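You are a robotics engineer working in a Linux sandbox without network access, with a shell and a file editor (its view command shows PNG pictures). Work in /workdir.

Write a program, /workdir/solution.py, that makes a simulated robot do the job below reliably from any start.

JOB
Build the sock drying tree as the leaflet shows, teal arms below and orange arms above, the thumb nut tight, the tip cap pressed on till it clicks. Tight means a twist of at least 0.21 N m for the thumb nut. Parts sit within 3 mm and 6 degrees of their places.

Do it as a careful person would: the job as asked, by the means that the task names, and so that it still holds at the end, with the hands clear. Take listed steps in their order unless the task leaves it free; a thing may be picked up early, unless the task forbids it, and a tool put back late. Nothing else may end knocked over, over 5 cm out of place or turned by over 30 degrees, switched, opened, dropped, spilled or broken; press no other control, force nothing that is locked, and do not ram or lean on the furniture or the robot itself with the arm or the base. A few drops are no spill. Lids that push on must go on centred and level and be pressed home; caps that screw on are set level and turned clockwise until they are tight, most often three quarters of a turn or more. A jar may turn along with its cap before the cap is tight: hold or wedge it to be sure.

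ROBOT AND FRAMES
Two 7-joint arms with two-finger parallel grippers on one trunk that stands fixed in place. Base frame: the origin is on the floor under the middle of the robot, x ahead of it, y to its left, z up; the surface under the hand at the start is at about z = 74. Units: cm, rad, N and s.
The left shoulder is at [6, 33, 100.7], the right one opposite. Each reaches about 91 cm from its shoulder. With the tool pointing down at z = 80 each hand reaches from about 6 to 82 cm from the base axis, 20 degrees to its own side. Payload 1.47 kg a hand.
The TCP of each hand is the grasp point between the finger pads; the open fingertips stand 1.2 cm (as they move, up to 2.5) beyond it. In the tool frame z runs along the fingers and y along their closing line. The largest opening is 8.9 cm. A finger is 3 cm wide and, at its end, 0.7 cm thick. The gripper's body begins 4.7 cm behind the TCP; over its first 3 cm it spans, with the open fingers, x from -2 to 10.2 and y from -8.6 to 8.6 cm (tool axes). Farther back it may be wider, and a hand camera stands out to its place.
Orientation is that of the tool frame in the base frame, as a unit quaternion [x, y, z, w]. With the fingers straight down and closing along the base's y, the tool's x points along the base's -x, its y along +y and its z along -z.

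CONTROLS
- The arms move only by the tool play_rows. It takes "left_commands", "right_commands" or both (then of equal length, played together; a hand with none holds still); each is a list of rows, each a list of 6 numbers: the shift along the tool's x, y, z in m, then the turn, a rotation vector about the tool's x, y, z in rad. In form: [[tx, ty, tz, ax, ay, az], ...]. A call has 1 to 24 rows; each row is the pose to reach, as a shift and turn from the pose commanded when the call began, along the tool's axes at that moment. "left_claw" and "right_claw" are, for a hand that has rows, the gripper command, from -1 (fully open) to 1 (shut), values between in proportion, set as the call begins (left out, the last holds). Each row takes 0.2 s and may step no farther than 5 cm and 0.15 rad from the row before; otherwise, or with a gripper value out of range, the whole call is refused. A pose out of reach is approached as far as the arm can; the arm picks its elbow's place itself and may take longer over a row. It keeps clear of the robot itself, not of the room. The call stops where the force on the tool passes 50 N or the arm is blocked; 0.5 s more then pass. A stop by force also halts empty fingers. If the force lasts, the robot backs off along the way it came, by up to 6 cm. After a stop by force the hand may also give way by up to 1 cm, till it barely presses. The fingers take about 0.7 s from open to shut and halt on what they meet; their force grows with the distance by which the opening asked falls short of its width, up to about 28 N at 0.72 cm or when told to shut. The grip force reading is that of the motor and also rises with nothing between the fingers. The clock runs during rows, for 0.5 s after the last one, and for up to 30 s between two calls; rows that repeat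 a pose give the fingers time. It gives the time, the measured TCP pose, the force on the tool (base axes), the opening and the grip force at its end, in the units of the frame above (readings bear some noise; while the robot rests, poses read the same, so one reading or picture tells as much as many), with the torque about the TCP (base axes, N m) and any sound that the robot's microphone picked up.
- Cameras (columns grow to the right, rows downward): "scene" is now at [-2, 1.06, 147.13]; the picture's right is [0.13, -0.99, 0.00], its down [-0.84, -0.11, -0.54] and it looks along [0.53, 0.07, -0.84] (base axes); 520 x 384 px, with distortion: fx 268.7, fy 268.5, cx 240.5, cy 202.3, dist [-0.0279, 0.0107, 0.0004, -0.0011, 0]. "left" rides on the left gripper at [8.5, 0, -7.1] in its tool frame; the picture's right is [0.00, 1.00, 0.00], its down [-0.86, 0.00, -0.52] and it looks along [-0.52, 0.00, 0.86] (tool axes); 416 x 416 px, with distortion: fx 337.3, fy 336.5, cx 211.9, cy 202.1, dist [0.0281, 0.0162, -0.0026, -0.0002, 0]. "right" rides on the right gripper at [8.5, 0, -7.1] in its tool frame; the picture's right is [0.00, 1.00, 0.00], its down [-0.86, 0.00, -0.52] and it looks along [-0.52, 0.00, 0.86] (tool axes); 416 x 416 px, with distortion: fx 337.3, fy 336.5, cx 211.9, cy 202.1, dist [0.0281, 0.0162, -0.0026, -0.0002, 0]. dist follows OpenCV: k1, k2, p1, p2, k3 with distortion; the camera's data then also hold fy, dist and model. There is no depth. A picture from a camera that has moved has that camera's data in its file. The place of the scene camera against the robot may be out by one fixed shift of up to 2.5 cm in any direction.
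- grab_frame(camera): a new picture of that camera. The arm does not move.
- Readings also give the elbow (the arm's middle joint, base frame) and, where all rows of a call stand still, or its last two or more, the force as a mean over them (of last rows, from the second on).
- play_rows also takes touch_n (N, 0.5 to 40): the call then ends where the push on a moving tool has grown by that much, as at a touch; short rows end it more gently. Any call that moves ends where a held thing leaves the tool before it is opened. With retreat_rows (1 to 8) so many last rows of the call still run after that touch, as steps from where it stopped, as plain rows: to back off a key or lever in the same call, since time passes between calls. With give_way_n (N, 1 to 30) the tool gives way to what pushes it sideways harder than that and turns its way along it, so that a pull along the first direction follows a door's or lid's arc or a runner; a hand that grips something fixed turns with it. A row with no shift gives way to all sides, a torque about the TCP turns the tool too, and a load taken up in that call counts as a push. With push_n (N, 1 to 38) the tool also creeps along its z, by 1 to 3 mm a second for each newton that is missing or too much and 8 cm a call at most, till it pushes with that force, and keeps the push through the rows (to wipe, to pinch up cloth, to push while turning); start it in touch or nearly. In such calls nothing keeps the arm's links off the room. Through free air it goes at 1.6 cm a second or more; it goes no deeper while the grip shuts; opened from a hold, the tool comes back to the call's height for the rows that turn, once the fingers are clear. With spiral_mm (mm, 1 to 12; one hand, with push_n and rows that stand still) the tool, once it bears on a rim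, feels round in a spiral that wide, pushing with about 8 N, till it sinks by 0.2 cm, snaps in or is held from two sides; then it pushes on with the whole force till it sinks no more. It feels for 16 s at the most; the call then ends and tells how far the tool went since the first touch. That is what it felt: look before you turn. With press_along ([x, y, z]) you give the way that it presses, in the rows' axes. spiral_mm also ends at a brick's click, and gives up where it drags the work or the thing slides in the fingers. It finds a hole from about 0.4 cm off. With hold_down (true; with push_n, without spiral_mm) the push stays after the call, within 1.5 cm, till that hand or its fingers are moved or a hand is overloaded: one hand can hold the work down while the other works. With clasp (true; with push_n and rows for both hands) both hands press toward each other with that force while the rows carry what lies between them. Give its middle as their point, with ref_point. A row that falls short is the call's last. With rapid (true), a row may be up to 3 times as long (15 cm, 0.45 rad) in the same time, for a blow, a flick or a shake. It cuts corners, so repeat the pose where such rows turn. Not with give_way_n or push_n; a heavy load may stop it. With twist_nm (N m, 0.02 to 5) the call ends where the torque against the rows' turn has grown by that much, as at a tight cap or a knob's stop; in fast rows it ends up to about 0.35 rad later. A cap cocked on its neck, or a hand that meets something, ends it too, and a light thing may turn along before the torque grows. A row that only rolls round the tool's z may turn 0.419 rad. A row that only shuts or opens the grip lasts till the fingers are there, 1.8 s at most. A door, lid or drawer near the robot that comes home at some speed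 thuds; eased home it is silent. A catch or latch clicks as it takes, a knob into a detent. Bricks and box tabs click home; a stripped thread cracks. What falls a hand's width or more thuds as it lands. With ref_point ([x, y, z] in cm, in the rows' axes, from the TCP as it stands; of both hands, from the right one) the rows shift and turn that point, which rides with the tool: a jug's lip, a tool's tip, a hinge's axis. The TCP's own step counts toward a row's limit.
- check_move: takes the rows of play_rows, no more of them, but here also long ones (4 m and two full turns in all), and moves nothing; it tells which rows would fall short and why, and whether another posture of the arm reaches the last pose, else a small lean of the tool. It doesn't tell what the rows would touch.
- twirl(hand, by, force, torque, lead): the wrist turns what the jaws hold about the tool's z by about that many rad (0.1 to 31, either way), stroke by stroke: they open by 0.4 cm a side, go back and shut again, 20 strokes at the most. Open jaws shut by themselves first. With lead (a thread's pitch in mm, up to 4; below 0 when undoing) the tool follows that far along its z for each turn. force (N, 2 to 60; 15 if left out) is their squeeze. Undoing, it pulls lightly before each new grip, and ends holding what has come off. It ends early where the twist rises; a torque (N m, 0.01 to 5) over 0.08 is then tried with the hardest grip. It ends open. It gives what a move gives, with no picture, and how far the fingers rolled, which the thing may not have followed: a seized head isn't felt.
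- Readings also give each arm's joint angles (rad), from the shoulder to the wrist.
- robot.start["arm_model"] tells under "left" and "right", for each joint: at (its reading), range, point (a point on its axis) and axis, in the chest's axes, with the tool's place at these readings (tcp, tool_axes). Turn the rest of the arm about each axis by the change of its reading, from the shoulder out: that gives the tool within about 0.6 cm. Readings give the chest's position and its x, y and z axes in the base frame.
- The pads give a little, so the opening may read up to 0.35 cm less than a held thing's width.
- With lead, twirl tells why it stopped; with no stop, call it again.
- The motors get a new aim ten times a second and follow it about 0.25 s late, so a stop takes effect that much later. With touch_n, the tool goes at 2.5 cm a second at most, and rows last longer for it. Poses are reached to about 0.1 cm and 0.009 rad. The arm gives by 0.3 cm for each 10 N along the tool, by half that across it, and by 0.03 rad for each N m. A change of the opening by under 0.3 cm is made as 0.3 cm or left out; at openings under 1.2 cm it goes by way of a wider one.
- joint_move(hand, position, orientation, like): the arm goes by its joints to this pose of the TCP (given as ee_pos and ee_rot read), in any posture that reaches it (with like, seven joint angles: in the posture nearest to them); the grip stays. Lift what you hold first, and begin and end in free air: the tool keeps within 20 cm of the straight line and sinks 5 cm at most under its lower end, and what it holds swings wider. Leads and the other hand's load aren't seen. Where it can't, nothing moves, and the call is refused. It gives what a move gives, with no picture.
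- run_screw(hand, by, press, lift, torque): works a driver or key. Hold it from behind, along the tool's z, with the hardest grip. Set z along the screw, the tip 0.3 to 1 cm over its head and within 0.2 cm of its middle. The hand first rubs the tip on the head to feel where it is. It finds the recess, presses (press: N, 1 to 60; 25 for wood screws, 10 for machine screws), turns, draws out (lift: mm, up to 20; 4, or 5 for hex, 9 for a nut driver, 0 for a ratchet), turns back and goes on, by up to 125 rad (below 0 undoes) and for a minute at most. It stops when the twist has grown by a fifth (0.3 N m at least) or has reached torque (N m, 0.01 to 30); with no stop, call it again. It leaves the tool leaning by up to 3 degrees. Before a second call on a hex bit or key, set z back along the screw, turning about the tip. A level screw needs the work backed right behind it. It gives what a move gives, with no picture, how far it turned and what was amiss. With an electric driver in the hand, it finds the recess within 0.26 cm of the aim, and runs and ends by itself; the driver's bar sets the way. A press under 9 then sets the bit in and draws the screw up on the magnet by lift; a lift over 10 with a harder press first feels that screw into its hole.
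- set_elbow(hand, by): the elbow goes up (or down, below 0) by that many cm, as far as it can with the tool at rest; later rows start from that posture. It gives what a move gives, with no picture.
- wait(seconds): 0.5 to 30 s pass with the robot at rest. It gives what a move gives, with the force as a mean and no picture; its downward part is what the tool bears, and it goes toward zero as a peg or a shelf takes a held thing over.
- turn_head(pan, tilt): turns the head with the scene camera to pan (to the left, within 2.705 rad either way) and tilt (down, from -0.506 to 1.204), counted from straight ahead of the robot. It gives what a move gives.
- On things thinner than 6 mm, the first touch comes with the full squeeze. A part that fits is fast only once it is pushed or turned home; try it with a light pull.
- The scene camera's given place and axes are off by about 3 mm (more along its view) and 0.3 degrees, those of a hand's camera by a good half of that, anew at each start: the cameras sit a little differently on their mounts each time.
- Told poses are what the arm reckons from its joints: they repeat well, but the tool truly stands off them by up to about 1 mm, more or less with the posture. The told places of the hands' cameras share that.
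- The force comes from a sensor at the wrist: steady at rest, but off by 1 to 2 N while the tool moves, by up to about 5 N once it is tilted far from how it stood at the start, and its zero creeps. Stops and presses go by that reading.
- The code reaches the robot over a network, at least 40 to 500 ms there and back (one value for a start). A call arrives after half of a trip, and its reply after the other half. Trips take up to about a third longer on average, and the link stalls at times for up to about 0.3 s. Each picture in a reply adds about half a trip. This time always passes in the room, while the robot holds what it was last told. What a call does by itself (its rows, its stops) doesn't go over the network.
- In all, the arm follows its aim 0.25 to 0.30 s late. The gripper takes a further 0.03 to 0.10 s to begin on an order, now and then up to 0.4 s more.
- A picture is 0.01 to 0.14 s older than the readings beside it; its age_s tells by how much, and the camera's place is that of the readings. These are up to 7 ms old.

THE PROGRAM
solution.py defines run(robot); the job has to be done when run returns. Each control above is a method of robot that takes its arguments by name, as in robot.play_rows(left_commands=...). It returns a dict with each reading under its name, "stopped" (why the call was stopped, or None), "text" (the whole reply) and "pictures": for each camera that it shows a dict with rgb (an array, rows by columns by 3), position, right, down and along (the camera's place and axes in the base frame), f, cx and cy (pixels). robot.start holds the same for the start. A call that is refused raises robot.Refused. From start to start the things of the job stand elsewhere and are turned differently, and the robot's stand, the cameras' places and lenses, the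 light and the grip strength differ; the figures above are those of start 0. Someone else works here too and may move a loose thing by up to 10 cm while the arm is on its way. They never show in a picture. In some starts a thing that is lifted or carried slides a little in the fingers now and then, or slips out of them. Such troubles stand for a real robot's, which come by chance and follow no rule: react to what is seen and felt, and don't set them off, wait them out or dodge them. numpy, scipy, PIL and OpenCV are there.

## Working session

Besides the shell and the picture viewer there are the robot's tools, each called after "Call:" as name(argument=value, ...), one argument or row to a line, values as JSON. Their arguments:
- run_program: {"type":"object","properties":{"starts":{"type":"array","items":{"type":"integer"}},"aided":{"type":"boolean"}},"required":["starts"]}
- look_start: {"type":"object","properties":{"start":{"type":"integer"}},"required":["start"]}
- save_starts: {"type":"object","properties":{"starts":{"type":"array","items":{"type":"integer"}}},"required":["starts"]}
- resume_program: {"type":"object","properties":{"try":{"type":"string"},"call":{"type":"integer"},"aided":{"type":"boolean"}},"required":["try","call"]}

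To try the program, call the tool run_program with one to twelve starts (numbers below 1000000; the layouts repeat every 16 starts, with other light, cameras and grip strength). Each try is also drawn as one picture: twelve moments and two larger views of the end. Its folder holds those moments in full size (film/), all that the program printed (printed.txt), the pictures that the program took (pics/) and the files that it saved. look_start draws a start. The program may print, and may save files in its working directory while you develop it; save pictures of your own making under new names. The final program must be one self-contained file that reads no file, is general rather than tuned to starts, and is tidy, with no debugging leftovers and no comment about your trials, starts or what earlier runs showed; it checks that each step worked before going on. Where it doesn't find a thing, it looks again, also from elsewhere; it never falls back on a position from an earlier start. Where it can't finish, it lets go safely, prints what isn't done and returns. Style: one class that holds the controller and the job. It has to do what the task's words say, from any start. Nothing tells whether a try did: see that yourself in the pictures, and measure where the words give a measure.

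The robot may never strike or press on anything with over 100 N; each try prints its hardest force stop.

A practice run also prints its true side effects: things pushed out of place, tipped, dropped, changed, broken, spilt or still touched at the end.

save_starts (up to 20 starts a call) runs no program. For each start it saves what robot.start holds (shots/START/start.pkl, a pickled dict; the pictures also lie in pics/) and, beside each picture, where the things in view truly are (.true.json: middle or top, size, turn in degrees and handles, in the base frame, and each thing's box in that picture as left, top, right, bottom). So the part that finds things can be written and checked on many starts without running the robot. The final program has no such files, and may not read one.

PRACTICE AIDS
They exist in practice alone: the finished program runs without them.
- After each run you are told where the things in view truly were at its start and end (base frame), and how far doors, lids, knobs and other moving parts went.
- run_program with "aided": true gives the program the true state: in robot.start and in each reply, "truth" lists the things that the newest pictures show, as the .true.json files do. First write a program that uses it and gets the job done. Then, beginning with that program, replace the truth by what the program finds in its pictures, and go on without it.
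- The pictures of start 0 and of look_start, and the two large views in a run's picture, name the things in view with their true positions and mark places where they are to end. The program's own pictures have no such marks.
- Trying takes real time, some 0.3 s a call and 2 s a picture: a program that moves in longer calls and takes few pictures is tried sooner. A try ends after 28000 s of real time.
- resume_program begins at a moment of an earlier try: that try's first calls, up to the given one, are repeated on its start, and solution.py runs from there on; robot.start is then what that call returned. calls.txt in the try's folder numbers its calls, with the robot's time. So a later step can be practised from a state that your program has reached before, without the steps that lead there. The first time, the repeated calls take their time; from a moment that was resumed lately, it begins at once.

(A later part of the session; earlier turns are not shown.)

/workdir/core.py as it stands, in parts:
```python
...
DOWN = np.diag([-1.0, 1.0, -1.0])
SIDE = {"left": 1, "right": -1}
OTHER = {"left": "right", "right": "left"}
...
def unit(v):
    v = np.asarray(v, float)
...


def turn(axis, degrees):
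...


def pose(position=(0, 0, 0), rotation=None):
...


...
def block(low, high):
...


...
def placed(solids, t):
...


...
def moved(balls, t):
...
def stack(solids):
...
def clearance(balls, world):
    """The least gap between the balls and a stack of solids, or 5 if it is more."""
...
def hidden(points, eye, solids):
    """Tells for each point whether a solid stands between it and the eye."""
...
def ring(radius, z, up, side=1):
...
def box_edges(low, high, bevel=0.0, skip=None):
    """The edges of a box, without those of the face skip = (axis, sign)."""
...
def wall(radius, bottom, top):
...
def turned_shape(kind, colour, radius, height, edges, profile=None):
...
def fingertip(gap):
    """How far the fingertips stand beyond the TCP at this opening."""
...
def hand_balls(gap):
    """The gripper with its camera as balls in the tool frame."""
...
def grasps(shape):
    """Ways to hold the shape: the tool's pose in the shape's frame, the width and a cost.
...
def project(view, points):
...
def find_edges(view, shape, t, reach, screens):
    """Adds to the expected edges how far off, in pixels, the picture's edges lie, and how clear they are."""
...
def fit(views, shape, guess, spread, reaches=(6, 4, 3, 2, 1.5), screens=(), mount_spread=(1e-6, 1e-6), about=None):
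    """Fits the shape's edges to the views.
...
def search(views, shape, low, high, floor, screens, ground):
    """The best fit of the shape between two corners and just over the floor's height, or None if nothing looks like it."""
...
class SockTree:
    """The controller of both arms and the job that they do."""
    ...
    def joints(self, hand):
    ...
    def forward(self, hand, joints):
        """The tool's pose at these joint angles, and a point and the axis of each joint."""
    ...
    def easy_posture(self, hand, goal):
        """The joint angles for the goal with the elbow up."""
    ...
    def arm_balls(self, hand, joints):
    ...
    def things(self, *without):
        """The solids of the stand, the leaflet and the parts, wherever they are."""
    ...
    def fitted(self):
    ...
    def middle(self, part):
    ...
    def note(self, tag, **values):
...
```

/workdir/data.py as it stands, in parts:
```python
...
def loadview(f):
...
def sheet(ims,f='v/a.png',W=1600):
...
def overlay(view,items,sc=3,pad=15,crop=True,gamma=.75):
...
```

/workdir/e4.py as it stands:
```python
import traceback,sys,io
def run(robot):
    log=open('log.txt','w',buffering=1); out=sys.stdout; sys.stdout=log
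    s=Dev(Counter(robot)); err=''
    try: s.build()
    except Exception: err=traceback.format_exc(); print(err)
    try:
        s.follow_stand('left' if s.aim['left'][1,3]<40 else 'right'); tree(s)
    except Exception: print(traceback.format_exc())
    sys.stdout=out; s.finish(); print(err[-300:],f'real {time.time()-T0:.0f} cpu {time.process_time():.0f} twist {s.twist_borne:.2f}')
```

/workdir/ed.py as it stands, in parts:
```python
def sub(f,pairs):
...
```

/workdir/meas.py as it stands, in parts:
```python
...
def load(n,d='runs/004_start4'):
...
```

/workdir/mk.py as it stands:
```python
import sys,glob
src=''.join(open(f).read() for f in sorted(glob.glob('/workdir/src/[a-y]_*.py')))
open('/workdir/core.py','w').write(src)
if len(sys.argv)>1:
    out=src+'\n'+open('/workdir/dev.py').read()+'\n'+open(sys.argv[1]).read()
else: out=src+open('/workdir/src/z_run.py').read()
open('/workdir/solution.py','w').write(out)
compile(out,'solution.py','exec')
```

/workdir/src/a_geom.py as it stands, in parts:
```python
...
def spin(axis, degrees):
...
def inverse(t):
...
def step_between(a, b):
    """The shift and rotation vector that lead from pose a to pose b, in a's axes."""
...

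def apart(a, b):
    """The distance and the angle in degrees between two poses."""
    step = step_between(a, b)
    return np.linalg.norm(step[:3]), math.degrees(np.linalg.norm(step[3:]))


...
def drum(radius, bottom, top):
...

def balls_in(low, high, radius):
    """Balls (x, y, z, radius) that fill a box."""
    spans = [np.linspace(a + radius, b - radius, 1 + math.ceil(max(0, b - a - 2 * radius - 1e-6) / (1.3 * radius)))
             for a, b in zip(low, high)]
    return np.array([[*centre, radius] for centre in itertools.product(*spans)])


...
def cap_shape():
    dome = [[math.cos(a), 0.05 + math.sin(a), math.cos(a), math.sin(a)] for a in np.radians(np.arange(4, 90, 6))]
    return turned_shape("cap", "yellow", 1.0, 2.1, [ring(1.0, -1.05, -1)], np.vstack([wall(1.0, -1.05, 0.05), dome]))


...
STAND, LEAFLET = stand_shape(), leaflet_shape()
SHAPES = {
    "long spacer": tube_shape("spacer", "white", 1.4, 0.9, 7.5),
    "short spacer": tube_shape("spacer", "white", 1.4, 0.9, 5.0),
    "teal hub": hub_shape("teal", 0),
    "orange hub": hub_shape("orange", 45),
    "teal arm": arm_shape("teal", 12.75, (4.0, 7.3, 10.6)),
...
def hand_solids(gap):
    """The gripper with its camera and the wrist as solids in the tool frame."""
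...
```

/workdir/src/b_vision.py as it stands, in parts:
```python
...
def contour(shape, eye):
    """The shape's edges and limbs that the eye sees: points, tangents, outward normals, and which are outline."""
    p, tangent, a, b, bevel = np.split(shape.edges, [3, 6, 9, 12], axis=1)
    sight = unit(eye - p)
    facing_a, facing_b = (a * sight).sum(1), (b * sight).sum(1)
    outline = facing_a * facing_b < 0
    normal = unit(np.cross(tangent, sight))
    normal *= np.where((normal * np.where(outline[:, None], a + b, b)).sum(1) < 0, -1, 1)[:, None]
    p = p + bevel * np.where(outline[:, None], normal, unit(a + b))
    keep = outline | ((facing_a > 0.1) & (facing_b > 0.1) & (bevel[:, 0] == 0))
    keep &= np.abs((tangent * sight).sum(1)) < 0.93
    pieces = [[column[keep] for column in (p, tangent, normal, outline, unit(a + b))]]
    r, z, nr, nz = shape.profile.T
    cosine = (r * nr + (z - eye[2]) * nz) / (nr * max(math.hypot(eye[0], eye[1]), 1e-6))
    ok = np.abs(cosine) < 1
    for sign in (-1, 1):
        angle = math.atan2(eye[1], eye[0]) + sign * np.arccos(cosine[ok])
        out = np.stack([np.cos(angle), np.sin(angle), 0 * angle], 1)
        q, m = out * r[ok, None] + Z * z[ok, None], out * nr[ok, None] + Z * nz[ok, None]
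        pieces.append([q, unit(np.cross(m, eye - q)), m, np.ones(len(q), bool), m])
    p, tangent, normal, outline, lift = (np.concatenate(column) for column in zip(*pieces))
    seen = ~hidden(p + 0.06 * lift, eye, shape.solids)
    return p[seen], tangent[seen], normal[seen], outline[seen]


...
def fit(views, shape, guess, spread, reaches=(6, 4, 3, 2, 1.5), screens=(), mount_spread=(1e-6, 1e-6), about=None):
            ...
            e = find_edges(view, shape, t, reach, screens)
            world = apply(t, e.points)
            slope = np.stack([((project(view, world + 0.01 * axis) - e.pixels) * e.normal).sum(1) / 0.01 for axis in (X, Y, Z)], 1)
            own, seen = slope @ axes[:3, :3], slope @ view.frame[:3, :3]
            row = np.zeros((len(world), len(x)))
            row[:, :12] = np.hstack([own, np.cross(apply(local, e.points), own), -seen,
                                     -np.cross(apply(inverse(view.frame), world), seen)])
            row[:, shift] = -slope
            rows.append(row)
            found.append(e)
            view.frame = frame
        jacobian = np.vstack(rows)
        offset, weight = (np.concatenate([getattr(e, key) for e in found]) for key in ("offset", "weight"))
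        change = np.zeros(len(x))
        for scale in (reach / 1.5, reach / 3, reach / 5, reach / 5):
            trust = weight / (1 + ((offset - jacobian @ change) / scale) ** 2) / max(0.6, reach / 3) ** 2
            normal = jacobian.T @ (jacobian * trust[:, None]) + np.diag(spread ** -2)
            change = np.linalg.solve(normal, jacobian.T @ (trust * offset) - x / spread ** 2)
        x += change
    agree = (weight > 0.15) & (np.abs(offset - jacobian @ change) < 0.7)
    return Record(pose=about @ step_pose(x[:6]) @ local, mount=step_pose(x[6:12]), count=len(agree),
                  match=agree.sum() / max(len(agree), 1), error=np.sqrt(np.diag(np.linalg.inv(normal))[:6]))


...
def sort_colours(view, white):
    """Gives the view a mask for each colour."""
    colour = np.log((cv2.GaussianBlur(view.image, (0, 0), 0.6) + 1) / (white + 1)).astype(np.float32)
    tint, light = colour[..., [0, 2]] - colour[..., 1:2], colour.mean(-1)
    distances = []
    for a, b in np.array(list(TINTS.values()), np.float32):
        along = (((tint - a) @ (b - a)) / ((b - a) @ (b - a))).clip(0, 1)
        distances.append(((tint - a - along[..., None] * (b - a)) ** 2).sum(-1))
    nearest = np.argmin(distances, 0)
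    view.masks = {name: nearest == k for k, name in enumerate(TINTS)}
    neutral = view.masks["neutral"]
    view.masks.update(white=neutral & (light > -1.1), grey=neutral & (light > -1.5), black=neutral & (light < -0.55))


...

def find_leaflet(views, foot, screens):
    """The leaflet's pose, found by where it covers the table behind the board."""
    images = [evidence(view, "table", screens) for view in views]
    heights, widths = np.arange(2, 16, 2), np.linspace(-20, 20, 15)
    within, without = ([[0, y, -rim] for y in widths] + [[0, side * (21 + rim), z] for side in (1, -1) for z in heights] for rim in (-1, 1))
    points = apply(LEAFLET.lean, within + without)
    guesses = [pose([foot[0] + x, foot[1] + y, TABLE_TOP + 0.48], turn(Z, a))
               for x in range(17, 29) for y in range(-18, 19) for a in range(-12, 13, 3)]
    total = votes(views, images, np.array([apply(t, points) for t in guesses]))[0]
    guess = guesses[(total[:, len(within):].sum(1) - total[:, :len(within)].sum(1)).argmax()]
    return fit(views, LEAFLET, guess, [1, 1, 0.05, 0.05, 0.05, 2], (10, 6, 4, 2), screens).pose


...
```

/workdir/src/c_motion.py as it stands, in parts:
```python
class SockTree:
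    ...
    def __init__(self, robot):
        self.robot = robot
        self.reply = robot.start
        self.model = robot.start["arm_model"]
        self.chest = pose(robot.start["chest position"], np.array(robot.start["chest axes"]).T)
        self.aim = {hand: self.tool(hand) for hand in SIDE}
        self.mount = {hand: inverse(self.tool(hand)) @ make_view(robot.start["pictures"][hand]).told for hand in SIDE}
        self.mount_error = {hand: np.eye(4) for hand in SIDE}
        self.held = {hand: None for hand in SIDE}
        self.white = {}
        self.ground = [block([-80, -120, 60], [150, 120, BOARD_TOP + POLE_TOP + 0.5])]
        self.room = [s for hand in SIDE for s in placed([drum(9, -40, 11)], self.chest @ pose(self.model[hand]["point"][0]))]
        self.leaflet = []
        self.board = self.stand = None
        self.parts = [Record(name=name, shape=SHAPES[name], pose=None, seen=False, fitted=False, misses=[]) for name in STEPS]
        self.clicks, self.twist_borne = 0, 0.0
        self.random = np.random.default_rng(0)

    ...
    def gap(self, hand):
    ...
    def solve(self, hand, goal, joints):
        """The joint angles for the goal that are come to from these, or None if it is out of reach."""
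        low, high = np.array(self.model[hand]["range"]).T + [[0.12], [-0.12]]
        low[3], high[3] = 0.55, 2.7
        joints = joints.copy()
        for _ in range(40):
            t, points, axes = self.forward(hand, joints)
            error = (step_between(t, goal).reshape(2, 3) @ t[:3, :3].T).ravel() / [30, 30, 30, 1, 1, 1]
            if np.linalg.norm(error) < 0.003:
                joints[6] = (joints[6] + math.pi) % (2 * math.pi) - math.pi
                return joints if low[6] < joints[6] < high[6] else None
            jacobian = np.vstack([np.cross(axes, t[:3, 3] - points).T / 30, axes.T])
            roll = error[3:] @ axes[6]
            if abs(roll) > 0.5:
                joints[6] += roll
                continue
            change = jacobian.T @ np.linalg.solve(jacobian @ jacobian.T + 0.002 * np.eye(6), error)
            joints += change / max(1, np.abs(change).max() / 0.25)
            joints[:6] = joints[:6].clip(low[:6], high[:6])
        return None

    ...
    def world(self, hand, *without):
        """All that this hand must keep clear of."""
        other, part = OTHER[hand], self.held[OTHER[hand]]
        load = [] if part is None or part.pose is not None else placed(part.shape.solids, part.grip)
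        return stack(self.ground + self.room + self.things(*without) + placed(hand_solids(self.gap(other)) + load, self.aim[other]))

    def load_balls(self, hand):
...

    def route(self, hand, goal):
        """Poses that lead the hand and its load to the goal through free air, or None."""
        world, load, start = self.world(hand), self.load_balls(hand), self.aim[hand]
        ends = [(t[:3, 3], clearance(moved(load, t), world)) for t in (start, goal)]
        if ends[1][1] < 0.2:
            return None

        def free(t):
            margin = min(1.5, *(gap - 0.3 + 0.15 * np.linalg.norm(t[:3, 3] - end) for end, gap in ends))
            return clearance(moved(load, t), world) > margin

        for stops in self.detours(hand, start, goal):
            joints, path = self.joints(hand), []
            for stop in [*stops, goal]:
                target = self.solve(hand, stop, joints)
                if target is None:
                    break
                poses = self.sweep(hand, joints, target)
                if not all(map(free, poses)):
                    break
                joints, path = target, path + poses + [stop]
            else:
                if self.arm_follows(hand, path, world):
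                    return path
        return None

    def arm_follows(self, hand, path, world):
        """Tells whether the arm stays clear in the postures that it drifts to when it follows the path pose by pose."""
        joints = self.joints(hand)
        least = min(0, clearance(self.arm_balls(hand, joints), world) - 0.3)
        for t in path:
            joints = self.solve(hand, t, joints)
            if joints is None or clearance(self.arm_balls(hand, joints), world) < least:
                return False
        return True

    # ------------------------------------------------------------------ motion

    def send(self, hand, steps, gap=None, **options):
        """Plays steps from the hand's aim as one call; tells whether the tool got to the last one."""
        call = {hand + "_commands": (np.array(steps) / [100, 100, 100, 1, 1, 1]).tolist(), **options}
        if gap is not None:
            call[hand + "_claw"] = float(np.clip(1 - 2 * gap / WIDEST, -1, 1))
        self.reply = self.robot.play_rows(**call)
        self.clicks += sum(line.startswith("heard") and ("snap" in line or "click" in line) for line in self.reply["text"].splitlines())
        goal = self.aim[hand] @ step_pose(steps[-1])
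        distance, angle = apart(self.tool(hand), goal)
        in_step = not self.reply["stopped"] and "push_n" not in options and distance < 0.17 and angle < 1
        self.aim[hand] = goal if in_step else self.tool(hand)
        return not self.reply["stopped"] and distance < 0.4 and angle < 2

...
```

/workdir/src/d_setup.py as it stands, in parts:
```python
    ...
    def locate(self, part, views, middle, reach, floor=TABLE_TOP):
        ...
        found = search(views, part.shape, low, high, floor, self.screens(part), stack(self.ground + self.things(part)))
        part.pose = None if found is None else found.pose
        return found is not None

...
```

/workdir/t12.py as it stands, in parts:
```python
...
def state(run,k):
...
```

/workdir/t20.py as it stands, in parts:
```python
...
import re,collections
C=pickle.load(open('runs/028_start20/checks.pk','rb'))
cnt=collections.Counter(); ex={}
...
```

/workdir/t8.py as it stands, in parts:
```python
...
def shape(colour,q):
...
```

```bash
cd /workdir && cat > t21.py <<'E'
from t12 import *
import re,collections
C=pickle.load(open('runs/028_start20/checks.pk','rb'))
s=state.__wrapped__ if 0 else None
_,d=pickle.load(open('runs/028_start20/state_c.pk','rb')); s=SockTree.__new__(SockTree); s.__dict__.update(d)
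for h in SIDE: print(h,s.joints(h)); print(s.forward(h,s.joints(h))[1])
def segd(B,a,b):
    u=np.clip((B[:,:3]-a)@(b-a)/((b-a)@(b-a)),0,1); return (np.linalg.norm(B[:,:3]-a-u[:,None]*(b-a),axis=1)-B[:,3]).min()
R=collections.defaultdict(list)
for h,t,q,path,txt in C:
    if q is None: continue
    o=OTHER[h]; P=s.forward(o,s.joints(o))[1]; own=s.forward(h,q)[1]
    m=re.search(r'\(row (\d+): ([^;]*);',txt); why=m.group(2) if m else 'ok'; why=re.sub(r'\(.*','',why)
    if m and int(m.group(1))<len(path)-2: why='early '+why
    B=np.vstack([moved(hand_balls(8.89),t),s.arm_balls(h,q)[1:]])
    Bh=np.vstack([moved(hand_balls(8.89),t),s.arm_balls(h,q)[7:]])
    f=[segd(B,P[1]-Z*27,P[1]),segd(B,P[1],P[3]),segd(B,P[3],P[5]),segd(B,P[5],s.aim[o][:3,3]),segd(Bh,own[1]-Z*27,own[1]),segd(Bh,own[1],own[3]),segd(B,np.array([-8,0,70.]),np.array([-8,0,150.])),(B[:,2]-B[:,3]).min(),q[3]]
    R[why].append(f+list(t[:3,3]))
print('other base, upper, fore, hand | own base, own upper | mast | low | q4')
for k,v in R.items():
    v=np.array(v); print(k,len(v))
    if k=='ok': print('  min',v.min(0)[:9],'\n  3%',np.percentile(v,3,axis=0)[:9])
    elif 'meet' in k and 'early' not in k: print(v[:14].round(1))
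E
python3 t21.py
```

```text
left [-0.24 -0.41 -0.02  2.   -0.01  1.55 -2.35]
[[  6.    33.02 100.69]
 [  6.    33.02 100.69]
 [ -5.35  30.25 127.56]
 [ -0.7   31.48 129.65]
 [ 32.61  40.17 136.61]
 [ 32.61  40.17 136.61]
 [ 39.98  42.07 126.92]]
right [-0.24 -0.41 -0.01  2.   -0.01  1.55 -2.35]
[[  6.02 -32.98 100.69]
 [  6.02 -32.98 100.69]
 [ -5.34 -30.25 127.56]
 [ -0.67 -31.45 129.66]
 [ 32.68 -39.94 136.61]
 [ 32.68 -39.94 136.61]
 [ 40.04 -41.83 126.91]]
other base, upper, fore, hand | own base, own upper | mast | low | q4
early joint 2, 7 at its end  30
early the arm would meet the robot's body 10
ok 396
  min [ 7.02  6.96  4.84  6.99  7.52  8.75 -3.04 66.12  0.56] 
  3% [11.33 12.23 13.56 12.41 15.61 15.74  2.98 72.7   0.91]
the arm would meet the other arm 24
[[  5.1   5.1  26.   18.3  49.7  29.9   2.   86.8   1.5  25.5  39.3  91.1]
 [  9.8   5.2   9.9  23.1  42.5  28.    3.7  95.9   1.2  19.5  12.6  99.4]
 [ 10.4  -2.2   5.9  17.7  53.7  30.1  -2.9 102.2   1.3  24.3 -25.3 107.2]
 [  3.1   3.1  25.9  22.2  56.7  30.1   6.7  75.    1.   16.1  35.3  76.2]
 [  6.7   7.   29.   25.9  43.9  30.1   0.4  76.9   1.8  25.6  30.9  81.4]
 [  6.8  15.1  36.4  42.   32.8  30.1  -0.8  68.1   1.7  21.8  -1.3  76.2]
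 [  2.4   6.4  22.2  15.6  54.9  30.1  23.5  80.8   1.2  17.3 -35.2  83.2]
 [  9.1  17.   40.7  34.9  38.2  23.    9.8  71.6   0.9  28.9   3.   77.5]
 [  7.7   7.5  22.1  24.1  40.2  30.1   4.   86.    1.5  26.2  -7.5  90.9]
 [  8.7   8.   23.   28.7  43.9  30.1   2.2  82.7   1.8  24.4  18.2  84.7]
 [  5.6   8.7  23.6  20.6  50.9  30.1  20.9  81.5   1.5  19.5  40.2  84.2]
 [  6.6   6.4  24.3  27.2  44.   30.1  -1.2  89.2   1.7  30.8 -12.7  91.6]
 [  4.    3.3   8.9  16.3  51.5  30.1   5.2  98.2   1.4  17.4  37.7 101. ]
 [  9.7  15.1  34.2  33.8  35.7  29.5  -0.8  75.2   2.2  21.2  20.   77.7]]
joint 7 at its end  13
joint 2, 7 at its end  13
the arm would meet the robot's body 10
[[  1.3   9.8  33.3  17.3  53.6  24.7  14.   82.    0.7  34.1  41.1  91.2]
 [ 37.9  35.9  26.8  23.5  37.8  23.9  32.3 100.8   1.5  37.8   4.8 103. ]
 [ 16.5  16.8  32.8  32.5  33.7  29.9   7.4  72.7   2.1  16.8   3.   76. ]
 [ 64.3  65.1  65.1  75.2   7.2  14.3  37.7  78.6   2.7  18.5  32.5  87.2]
 [ 30.1  30.7  45.8  40.6  21.6  27.2  21.8  73.8   2.4  19.3  13.7  76.8]
 [ 28.6  25.9  27.5  43.4  26.1  26.   -3.5  88.3   2.4  16.2  -1.8 104.5]
 [ 63.3  55.7  55.7  72.8  23.3  22.3  23.7  96.2   2.7  35.6 -43.8  97.9]
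 [ 26.4  28.5  45.2  52.3  23.9  24.7   2.7  70.7   2.5  21.6  -2.   76.6]
 [ 67.4  65.7  65.7  73.9   9.6   9.3  39.8  86.    2.4  16.1 -37.1  94.1]
 [ 33.9  34.1  37.2  54.    8.5  23.5   3.9  69.5   2.4  18.5  30.   77.2]]
the arm is stretched 6
early the arm would meet the other arm 5
early joint 7 at its end  2
joint 1, 7 at its end  1
```

```bash
cd /workdir && cat > t22.py <<'E'
from t12 import *
s=state('027_start22',15); s.aim['left']=pose([40,42,112],turn(Z,60)@DOWN)
part=s.parts[-1]; print(part.pose, s.board[:3,3])
part.pose=pose([21.5,22.2,75.0],turn(Z,18)@turn(Y,90))
W=stack(s.ground+s.room+s.things(part))
for G in grasps(part.shape):
    tool=part.pose@G.tool
    if tool[2,2]<-0.2 and abs(tool[2,1])<.05 and G.cost<99 and abs(G.tool[:3,3]-G.pinch[:3,3]).max()>0:
        if abs(np.linalg.norm(G.tool[:3,3]-G.pinch[:3,3])-(fingertip(2)-.6))>.01: continue
        out=[]
        for h in SIDE:
            q=s.easy_posture(h,tool); q2=s.easy_posture(h,tool@pose(-Z*5))
            out.append(None if q is None else (round(q[3],2),q2 is not None,round(float(clearance(s.arm_balls(h,q),W)),1)))
        print(tool[:3,2],tool[:3,0],round(float(clearance(moved(hand_balls(3.0),tool),W)),2),out)
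E
python3 t22.py; ls runs/027_start22/*.pkl | tail -42 | head -30 | sed 's/.*\///' | tr '\n' ' '
```

```text
[[-0.27  0.1  -0.96 21.53]
 [-0.96  0.07  0.27 22.27]
 [ 0.1   0.99  0.07 74.79]
 [ 0.    0.    0.    1.  ]] [39.96  3.24 75.19]
[ 0.  0. -1.] [-0.95 -0.31  0.  ] 0.44 [None, (np.float64(1.81), True, 4.7)]
[-0.25 -0.08 -0.97] [-0.92 -0.3   0.26] 0.07 [None, (np.float64(1.59), True, 5.0)]
[-0.48 -0.15 -0.87] [-0.82 -0.27  0.5 ] -0.23 [None, (np.float64(1.3), True, 4.1)]
[-0.67 -0.22 -0.71] [-0.67 -0.22  0.71] -0.45 [None, (np.float64(0.87), False, 0.2)]
[-0.82 -0.27 -0.5 ] [-0.48 -0.15  0.87] -1.27 [None, None]
[-0.92 -0.3  -0.26] [-0.25 -0.08  0.97] -2.86 [None, None]
[-0.92 -0.3  -0.26] [ 0.25  0.08 -0.97] -5.27 [(np.float64(2.24), True, -1.1), None]
[-0.82 -0.27 -0.5 ] [ 0.48  0.15 -0.87] -3.96 [(np.float64(2.45), True, 1.7), None]
[-0.67 -0.22 -0.71] [ 0.67  0.22 -0.71] -1.83 [(np.float64(2.65), True, 5.0), (np.float64(0.87), False, 0.2)]
[-0.48 -0.15 -0.87] [ 0.82  0.27 -0.5 ] -0.48 [None, (np.float64(1.3), True, 4.1)]
[-0.25 -0.08 -0.97] [ 0.92  0.3  -0.26] 0.07 [None, (np.float64(1.59), True, 5.0)]
[ 0. -0. -1.] [0.95 0.31 0.  ] 0.44 [None, (np.float64(1.81), True, 4.7)]
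121_right.pkl 122_right.pkl 123_left.pkl 124_left.pkl 125_left.pkl 126_left.pkl 127_left.pkl 128_left.pkl 129_left.pkl 130_left.pkl 131_right.pkl 132_left.pkl 133_left.pkl 134_left.pkl 135_right.pkl 136_left.pkl 137_right.pkl 138_right.pkl 139_left.pkl 140_left.pkl 141_right.pkl 142_left.pkl 143_left.pkl 144_left.pkl 145_left.pkl 146_left.pkl 147_left.pkl 148_left.pkl 149_left.pkl 150_right.pkl 
```

```bash
cd /workdir && cat > t23.py <<'E'
from t12 import *
s=state('027_start22',15); part=s.parts[-1]; ims=[]; sh=part.shape
for ns in ((136,137),(136,),(137,),(139,140),(142,143),(144,145),(146,147),(149,150)):
    pass
fs=sorted(glob.glob('runs/027_start22/1[3-6]*.pkl'))
for f in fs:
    v=loadview(f)
    if v.saved['fitted']<15 or v.saved['held']: continue
    T=[t for t in v.truth if 'cap' in t['name']]
    if not T: continue
    c=np.array(T[0]['centre']); d=np.linalg.norm(c-v.frame[:3,3])
    if d>30: continue
    print(f[-13:],v.saved['t'],T[0]['centre'],T[0]['yaw'],T[0]['tilt'],round(d))
    px=project(v,c).round().astype(int); im=np.pad(v.rgb,((40,40),(40,40),(0,0)))[px[1]+8:px[1]+72,px[0]+8:px[0]+72,::-1]
    if im.shape[:2]==(64,64): ims.append(cv2.resize((255*(im[::-1,::-1]/255)**.75).astype(np.uint8),None,fx=2.5,fy=2.5,interpolation=cv2.INTER_CUBIC))
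sheet(ims[:20])
E
python3 t23.py
```

```text
/130_left.pkl 1785.7 [21.5, 22.2, 75.0] -107.0 90 27
131_right.pkl 1829.8 [21.5, 22.2, 75.0] -107.0 90 16
/132_left.pkl 1870.1 [21.4, 22.9, 75.0] -107.0 90 27
/133_left.pkl 1906.9 [21.4, 22.9, 75.0] -107.0 90 27
/134_left.pkl 1938.7 [21.4, 22.9, 75.0] -107.0 90 27
135_right.pkl 1983.5 [21.4, 22.9, 75.0] -107.0 90 16
/136_left.pkl 2015.6 [21.4, 22.9, 75.0] -107.0 90 27
137_right.pkl 2054.3 [21.4, 22.9, 75.0] -107.0 90 17
/139_left.pkl 2110.1 [27.9, 19.1, 76.2] 149.0 90 22
/140_left.pkl 2127.9 [27.9, 19.1, 76.2] 149.0 90 27
141_right.pkl 2146.5 [27.9, 19.1, 76.2] 149.0 90 17
/156_left.pkl 2246.1 [49.6, 35.6, 76.2] 66.0 90 22
/157_left.pkl 2250.9 [49.6, 35.6, 76.2] 66.0 90 22
/158_left.pkl 2257.4 [49.6, 35.6, 76.2] 66.0 90 16
/160_left.pkl 2309.2 [40.0, 3.1, 99.7] 47.0 0 17
/161_left.pkl 2314.8 [40.0, 3.1, 99.7] 47.0 0 26
/162_left.pkl 2319.3 [40.0, 3.1, 99.7] 47.0 0 26
```

View /workdir/v/a.png

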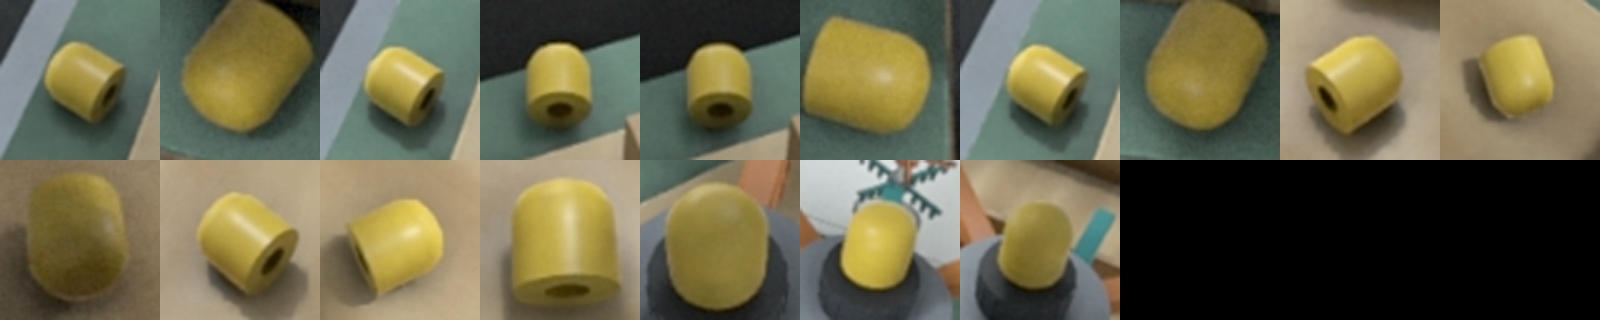

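```bash
cd /workdir && cat > t24.py <<'E'
from t12 import *
def mk(z0,rt,hole,h=2.1,R=1.0):
    a=np.radians(np.arange(6,90,12)); A,B=R-rt,h/2-z0
    n=unit(np.stack([np.cos(a)/A,np.sin(a)/B],1))
    dome=np.hstack([np.stack([rt+A*np.cos(a),z0+B*np.sin(a)],1),n])
    return turned_shape('cap','yellow',R,h,[ring(R,-h/2,-1)]+([ring(hole,-h/2,-1,-1)] if hole else []),np.vstack([wall(R,-h/2,z0),dome]))
sets=[]
for ns in ((130,131),(132,133,135,137),(139,140,141),(156,157,158)):
    V=[loadview(glob.glob(f'runs/027_start22/{n}_*.pkl')[0]) for n in ns]
    c=[t for t in V[0].truth if 'cap' in t['name']][0]['centre']; sh=mk(.4,.4,.4)
    r=max((fit(V,sh,pose(c,turn(Z,a)@turn(Y,90)),[.1,.1,.1,10,10,1],(4,3,2,1.5)) for a in range(0,360,15)),key=lambda r:r.match); print(c,r.pose[:3,3],r.pose[:3,2],r.match); sets.append((V,r.pose))
res=[]
for z0,rt,hole,h in itertools.product((.2,.35,.5,.65),(0,.15,.3,.45),(.35,.42),(2.1,2.2)):
    sh=mk(z0,rt,hole,h); e=[]
    for V,t in sets:
        r=fit(V,sh,t,[.1,.1,.1,5,5,1],(3,2,1.5))
        for v in V:
            E=find_edges(v,sh,r.pose,2,()); e+=list(np.minimum(np.abs(E.offset),1)*(E.weight>0)+(E.weight==0))
    res.append((np.mean(e),z0,rt,hole,h))
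for r in sorted(res)[:6]: print(np.round(r,3))
sh=mk(*sorted(res)[0][1:])
sheet([overlay(v,[(sh,fit(V,sh,t,[.1,.1,.1,5,5,1],(3,2,1.5)).pose)],sc=4,pad=6) for V,t in sets for v in V[-2:]])
E
python3 t24.py
```

```text
[21.5, 22.2, 75.0] [21.61 22.22 75.02] [-0.96  0.28  0.02] 0.9397590361445783
[21.4, 22.9, 75.0] [21.52 22.86 75.  ] [-0.95  0.3   0.02] 0.9428571428571428
[27.9, 19.1, 76.2] [27.95 19.14 76.16] [0.52 0.85 0.01] 0.9557522123893806
[49.6, 35.6, 76.2] [49.62 35.67 76.14] [-0.92  0.4   0.01] 0.8106508875739645
[0.28 0.2  0.15 0.42 2.1 ]
[0.28 0.2  0.3  0.42 2.1 ]
[0.28 0.2  0.15 0.42 2.2 ]
[0.28 0.35 0.   0.42 2.1 ]
[0.28 0.2  0.   0.42 2.2 ]
[0.28 0.2  0.3  0.42 2.2 ]
```

View /workdir/v/a.png

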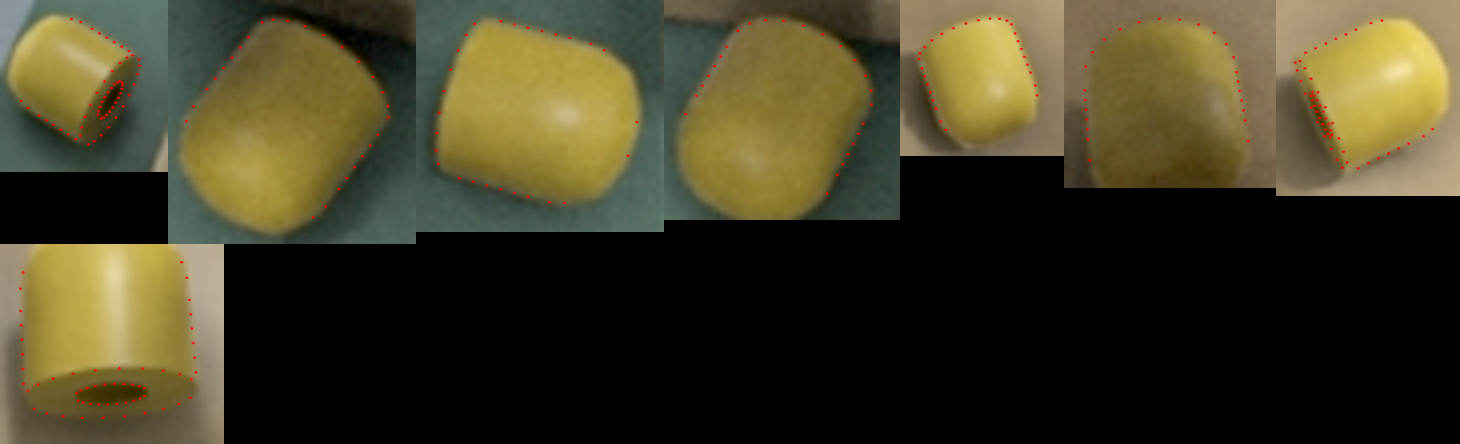

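```bash
cd /workdir && cp -r src src_bak3 && python3 - <<'E'
from ed import *
sub('src/b_vision.py',[('''    pieces = [[column[keep] for column in (p, tangent, normal, outline, unit(a + b))]]
''','''    keep[keep] = ~hidden((p + 0.06 * unit(a + b))[keep], eye, shape.solids)
    pieces = [[column[keep] for column in (p, tangent, normal, outline)]]
'''),('''np.ones(len(q), bool), m])
    p, tangent, normal, outline, lift = (np.concatenate(column) for column in zip(*pieces))
    seen = ~hidden(p + 0.06 * lift, eye, shape.solids)
    return p[seen], tangent[seen], normal[seen], outline[seen]
''','''np.ones(len(q), bool)])
    return [np.concatenate(column) for column in zip(*pieces)]
''')])
E
python3 mk.py e4.py; sed -i 's/itertools.product((.2,.35,.5,.65),(0,.15,.3,.45),(.35,.42),(2.1,2.2))/itertools.product((.3,.4,.5,.6,.7),(0,.15,.3,.45),(.42,),(2.1,2.2,2.3))/' t24.py; python3 t24.py; grep -o '"name": "yellow[^}]*' shots/0/pics/000_scene.true.json | head -2; python3 -c "
import json;print([t for t in json.load(open('shots/0/pics/000_scene.true.json'))['things'] if 'cap' in t['name'] or 'hub' in t['name']])"
```

```text
[21.5, 22.2, 75.0] [21.62 22.22 75.  ] [-0.96  0.29  0.01] 0.8910891089108911
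[21.4, 22.9, 75.0] [21.53 22.86 74.99] [-0.96  0.29  0.01] 0.9014778325123153
[27.9, 19.1, 76.2] [27.95 19.13 76.16] [0.52 0.85 0.01] 0.8888888888888888
[49.6, 35.6, 76.2] [49.63 35.67 76.12] [-0.92  0.4   0.  ] 0.8082901554404145
[0.3  0.3  0.15 0.42 2.1 ]
[0.31 0.4  0.   0.42 2.1 ]
[0.31 0.4  0.15 0.42 2.1 ]
[0.31 0.3  0.3  0.42 2.1 ]
[0.32 0.3  0.   0.42 2.1 ]
[0.33 0.3  0.   0.42 2.2 ]
"name": "yellow tip cap", "centre": [32.2, 8.2, 76.2], "size": [2.0, 2.0, 2.1], "yaw": 22.0, "tilt": 0, "foot_top_z": [75.2, 77.3], "box": [226, 224, 233, 232]
[{'name': 'teal hub', 'centre': [53.6, 40.8, 76.0], 'size': [5.8, 5.8, 1.6], 'yaw': 71.0, 'tilt': 0, 'foot_top_z': [75.2, 76.8], 'box': [138, 155, 155, 171]}, {'name': 'orange hub', 'centre': [57.5, -37.7, 75.5], 'size': [5.6, 5.6, 1.6], 'yaw': 155.0, 'tilt': 15, 'foot_top_z': [73.8, 77.2], 'box': [365, 170, 383, 186]}, {'name': 'yellow tip cap', 'centre': [32.2, 8.2, 76.2], 'size': [2.0, 2.0, 2.1], 'yaw': 22.0, 'tilt': 0, 'foot_top_z': [75.2, 77.3], 'box': [226, 224, 233, 232]}]
```

View /workdir/v/a.png

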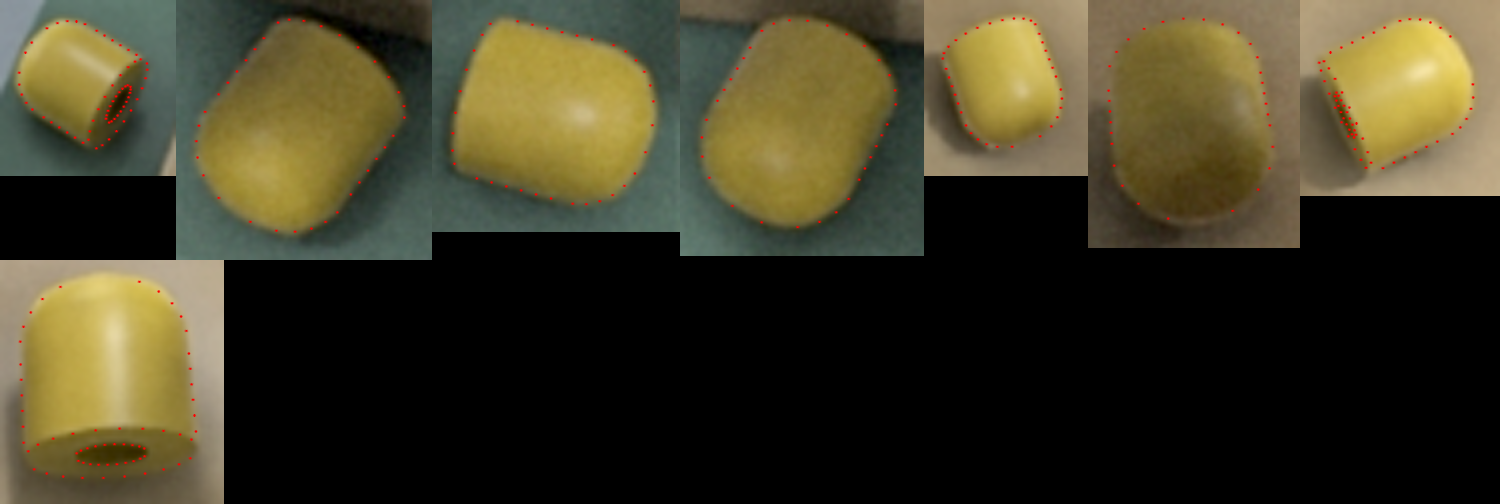

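```bash
cd /workdir && cat > t25.py <<'E'
from t12 import *
s=state('027_start28',9)
fs=[f for f in sorted(glob.glob('runs/027_start28/*.pkl')) if pickle.load(open(f,'rb'))['fitted']==9][:4]; print(fs)
v=loadview(fs[2]); tool=v.tool@pose(Z*5); print(tool,s.board[:3,3])
for k,so in enumerate(s.ground):
    c=[clearance(moved(hand_balls(5.3),tool@pose(-Z*b)),stack([so])) for b in (0,1,2,3)]
    if min(c)<1.5: print(k,so.frame[:3,3],so.half,np.round(c,2))
for p in s.parts:
    if p.pose is not None:
        c=[clearance(moved(hand_balls(5.3),tool@pose(-Z*b)),stack(placed(p.shape.solids,p.pose))) for b in (0,1,2,3)]
        if min(c)<1.5: print(p.name,s.middle(p),np.round(c,2))
def boxshape(so): return Record(edges=box_edges(-so.half,so.half),profile=np.zeros((0,4)),solids=[block(-so.half+.02,so.half-.02)])
sheet([overlay(loadview(f),[(boxshape(so),so.frame) for so in s.ground[2:6]],sc=1.25,crop=False) for f in fs[:3]])
E
python3 t25.py
```

```text
['runs/027_start28/076_right.pkl', 'runs/027_start28/077_right.pkl', 'runs/027_start28/078_right.pkl', 'runs/027_start28/079_right.pkl']
[[  0.     0.99  -0.12  48.31]
 [  1.    -0.     0.01 -21.42]
 [  0.01  -0.12  -0.99  78.19]
 [  0.     0.     0.     1.  ]] [44.84  8.33 75.28]
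1 [43.84  8.33 72.78] [15.  39.   2.5] [0.32 1.31 2.3  3.3 ]
5 [ 39.09 -19.52  76.91] [8.75 0.3  1.62] [0.08 0.08 0.09 0.77]
orange arm [ 49.23 -18.31  75.77] [0.75 0.97 1.59 2.44]
```

View /workdir/v/a.png

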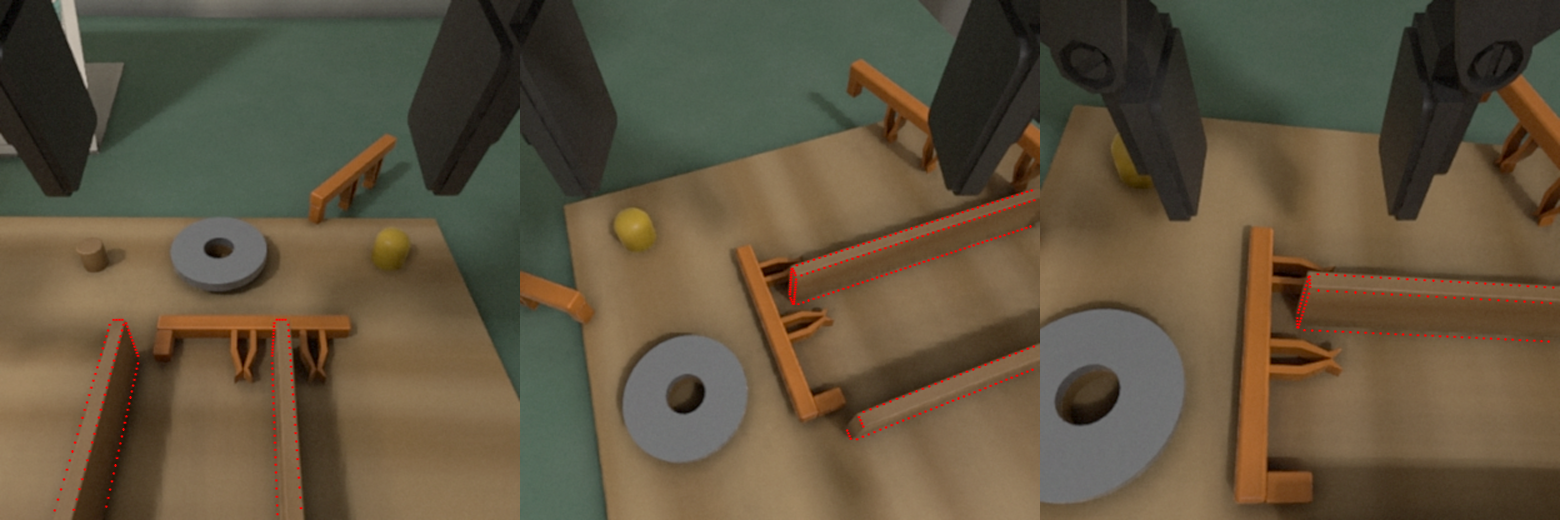

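```bash
cd /workdir && python3 - <<'E'
from ed import *
sub('src/a_geom.py',[('''    dome = [[math.cos(a), 0.05 + math.sin(a), math.cos(a), math.sin(a)] for a in np.radians(np.arange(4, 90, 6))]
    return turned_shape("cap", "yellow", 1.0, 2.1, [ring(1.0, -1.05, -1)], np.vstack([wall(1.0, -1.05, 0.05), dome]))
''','''    dome = [[math.cos(a), 0.4 + 0.65 * math.sin(a), 0.65 * math.cos(a), math.sin(a)] for a in np.radians(np.arange(4, 90, 6))]
    edges = [ring(1.0, -1.05, -1), ring(0.42, -1.05, -1, -1)]
    return turned_shape("cap", "yellow", 1.0, 2.1, edges, np.vstack([wall(1.0, -1.05, 0.4), dome]))
'''),
('''def balls_in(low''','''def rod(a, b, radius):
    """A drum from point a to point b."""
    axis = unit(b - a)
    side = unit(np.cross(axis, X if abs(axis[0]) < 0.9 else Y))
    return placed([drum(radius, 0, np.linalg.norm(b - a))], pose(a, np.array([side, np.cross(axis, side), axis]).T))[0]


def balls_in(low''')])
sub('src/b_vision.py',[('''            rows.append(row)
''','''            e.tolerance = np.maximum(0.7, 0.03 * view.focus[0] / np.linalg.norm(world - view.frame[:3, 3], axis=1))
            rows.append(row)
'''),('''        offset, weight = (np.concatenate([getattr(e, key) for e in found]) for key in ("offset", "weight"))
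''','''        offset, weight, tolerance = (np.concatenate([getattr(e, key) for e in found]) for key in ("offset", "weight", "tolerance"))
'''),('jacobian @ change) < 0.7)','jacobian @ change) < tolerance)'),
('''    neutral = view.masks["neutral"]
''','''    red, blue, glare = tint[..., 0], tint[..., 1], light > -0.6
    view.masks["orange"] |= glare & (red > 0.22) & (red + blue > 0.11)
    view.masks["teal"] |= glare & (red < -0.17) & (blue > 0.2 * red)
    neutral = view.masks["neutral"]
'''),
('''def find_leaflet(''','''def settled(shape, t):
    """The pose, made level if it is that of an arm on its side whose clips seem to hover: their height is hard to see."""
    if shape.kind != "arm" or not -0.26 < t[2, 2] < 0:
        return t
    bar = shape.solids[0].frame
    return t @ bar @ spin(X, math.degrees(math.atan(t[2, 2] / t[2, 1]))) @ inverse(bar)


def find_leaflet(''')])
sub('src/c_motion.py',[('''        low, high = np.array(self.model[hand]["range"]).T + [[0.12], [-0.12]]
        low[3], high[3] = 0.55, 2.7
        joints = joints.copy()
''','''        ends = np.array(self.model[hand]["range"]).T
        low, high = ends + [[0.12], [-0.12]]
        low[3], high[3] = 0.55, 2.7
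        low, high, joints = np.where(joints < low, ends[0] - 0.02, low), np.where(joints > high, ends[1] + 0.02, high), joints.copy()
'''),
('''        self.room = [s for hand in SIDE for s in placed([drum(9, -40, 11)], self.chest @ pose(self.model[hand]["point"][0]))]
''','''        self.room = [s for hand in SIDE for s in placed([drum(9, -40, 11)], self.chest @ pose(self.model[hand]["point"][0]))]
        self.room += placed([drum(8, -40, 55)], self.chest @ pose(-X * 5))
'''),
('''        return stack(self.ground + self.room + self.things(*without) + placed(hand_solids(self.gap(other)) + load, self.aim[other]))
''','''        points = self.forward(other, self.joints(other))[1]
        links = [rod(points[1] - Z * 27, points[1], 10), rod(points[1], points[3], 10), rod(points[3], points[5], 8)]
        return stack(self.ground + self.room + self.things(*without) + links + placed(hand_solids(self.gap(other)) + load, self.aim[other]))
'''),
('''    def route(self, hand, goal):
        """Poses that lead the hand and its load to the goal through free air, or None."""
''','''    def routes(self, hand, goal):
        """Lists of poses that lead the hand and its load to the goal through free air."""
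'''),
('''        if ends[1][1] < 0.2:
            return None
''','''        if ends[1][1] < 0.2 or self.solve(hand, goal, self.joints(hand)) is None and self.easy_posture(hand, goal) is None:
            return
'''),
('''                if self.arm_follows(hand, path, world):
                    return path
        return None
''','''                if self.arm_follows(hand, path, world):
                    yield path

    def route(self, hand, goal):
        """The simplest route on which the robot itself finds that the arm gets through, or None."""
        for path in itertools.islice(self.routes(hand, goal), 6):
            steps = [step_between(self.aim[hand], t) for t in path[::-math.ceil(len(path) / 24)][::-1]]
            try:
                if "short" not in self.robot.check_move(**{hand + "_commands": as_rows(steps)})["text"]:
                    return path
            except self.robot.Refused:
                pass
            self.note("out of reach", at=goal[:3, 3])
        return None
'''),
('''(np.array(steps) / [100, 100, 100, 1, 1, 1]).tolist(), **options}''','''as_rows(steps), **options}''')])
sub('src/a_geom.py',[('''def apart(a, b):''','''def as_rows(steps):
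    return (np.array(steps) / [100, 100, 100, 1, 1, 1]).tolist()


def apart(a, b):''')])
sub('src/d_setup.py',[('None if found is None else found.pose','None if found is None else settled(part.shape, found.pose)')])
E
python3 mk.py e4.py && cat > t26.py <<'E'
from t12 import *
# stand yaw observability
for run in ('027_start22','027_start23','027_start28','026_start17'):
    out={}
    for f in sorted(glob.glob(f'runs/{run}/*.pkl')):
        v=loadview(f); p=v.saved; k=p['fitted']
        if not v.hand or p['stand'] is None or not 0<k<14: continue
        if np.linalg.norm(v.frame[:3,3]-p['stand'][:3,3]-Z*20)>35: continue
        s=state(run,k); scr=[x for q in s.fitted() for x in placed(q.shape.solids,p['stand']@inverse(s.stand)@q.pose)]
        if p['held']: v.load=placed(SHAPES[p['held'][0]].solids,p['tool']@p['held'][1])
        r=fit([v],STAND,pose(p['stand'][:3,3]),[.15,.15,.03,.01,.01,3],(6,4,3,2,1.5),scr)
        if r.match>.6 and r.error[5]<.03: out.setdefault(k,[]).append('%.1f(%.1f)'%(math.degrees(math.atan2(r.pose[1,0],r.pose[0,0])),math.degrees(r.error[5])))
    print(run); [print('  ',k,' '.join(v[:7])) for k,v in out.items()]
E
python3 t26.py
```

```text
027_start22
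   1 0.7(0.7) -1.1(0.5)
   2 -4.1(0.7) -0.0(0.6) -1.0(0.8) 1.6(1.7) 0.8(0.9)
   3 1.0(1.0)
   4 -0.6(1.1) 2.5(0.8)
   5 1.9(1.7) -0.8(1.0)
   6 -1.5(1.6) -2.3(0.7) -2.5(0.5)
   7 -4.0(0.8) 2.7(1.1)
   8 2.4(1.0) 1.2(1.2)
   9 0.7(1.6)
   11 -0.8(0.9) 1.2(0.7)
   12 0.3(1.5)
   13 1.2(1.3) -0.1(1.7)
027_start23
   1 -4.0(0.9) -2.9(0.7)
   2 -1.6(0.8) 3.7(0.9) 1.3(0.7) 2.1(1.5) -3.8(0.9)
   3 0.7(1.7) -0.8(1.0)
   4 4.7(1.5) 0.6(1.5) -2.3(0.9)
   5 1.8(1.5) 4.1(0.7)
   6 -2.3(1.4) -1.9(0.8) -0.4(0.5)
   7 -3.0(1.3) -2.7(0.8)
   8 1.7(1.0) -0.4(1.1)
   9 -0.7(1.5) 0.1(1.4)
   10 -1.4(1.3)
   11 0.7(1.4)
   13 1.2(1.2) -0.2(1.6)
027_start28
   1 -0.6(0.7) -0.7(0.5)
   2 -0.4(0.8)
   3 -0.6(1.1) 4.0(0.8)
   4 -2.4(0.6)
   6 0.1(0.9) 0.0(0.7) 0.2(0.5)
   7 -2.5(1.2) -3.5(0.7)
   8 1.3(1.6) 0.5(1.5)
   9 -2.7(0.6) -2.4(0.6) -3.4(0.5) -3.6(0.5) 0.7(1.6) -1.3(1.1)
   10 -0.5(1.7) -0.4(1.5) -0.5(1.4) -0.6(1.6)
   11 0.1(1.4) -0.2(1.2)
   12 -1.4(1.7) 0.0(1.7) -0.1(1.7) -0.7(1.2) -0.1(1.6) -0.8(1.5) -2.4(1.6)
026_start17
   1 0.7(1.0) 0.7(0.7) -2.1(0.8)
   2 1.6(0.9)
   3 -1.2(0.8)
   4 4.0(1.5) 3.0(0.9)
   5 -1.8(1.7) -2.4(1.0)
   6 -0.8(1.0) -0.6(1.0) 1.2(0.7)
   7 -1.0(1.6) -2.4(0.8)
   8 1.3(1.1) 0.4(1.2)
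   9 -0.2(1.5) 0.3(1.4)
   10 -0.7(1.4) -1.2(1.4)
   11 -0.9(1.4) -0.7(1.4)
   12 -1.7(1.3)
   13 0.6(1.4) -0.6(1.7)
```

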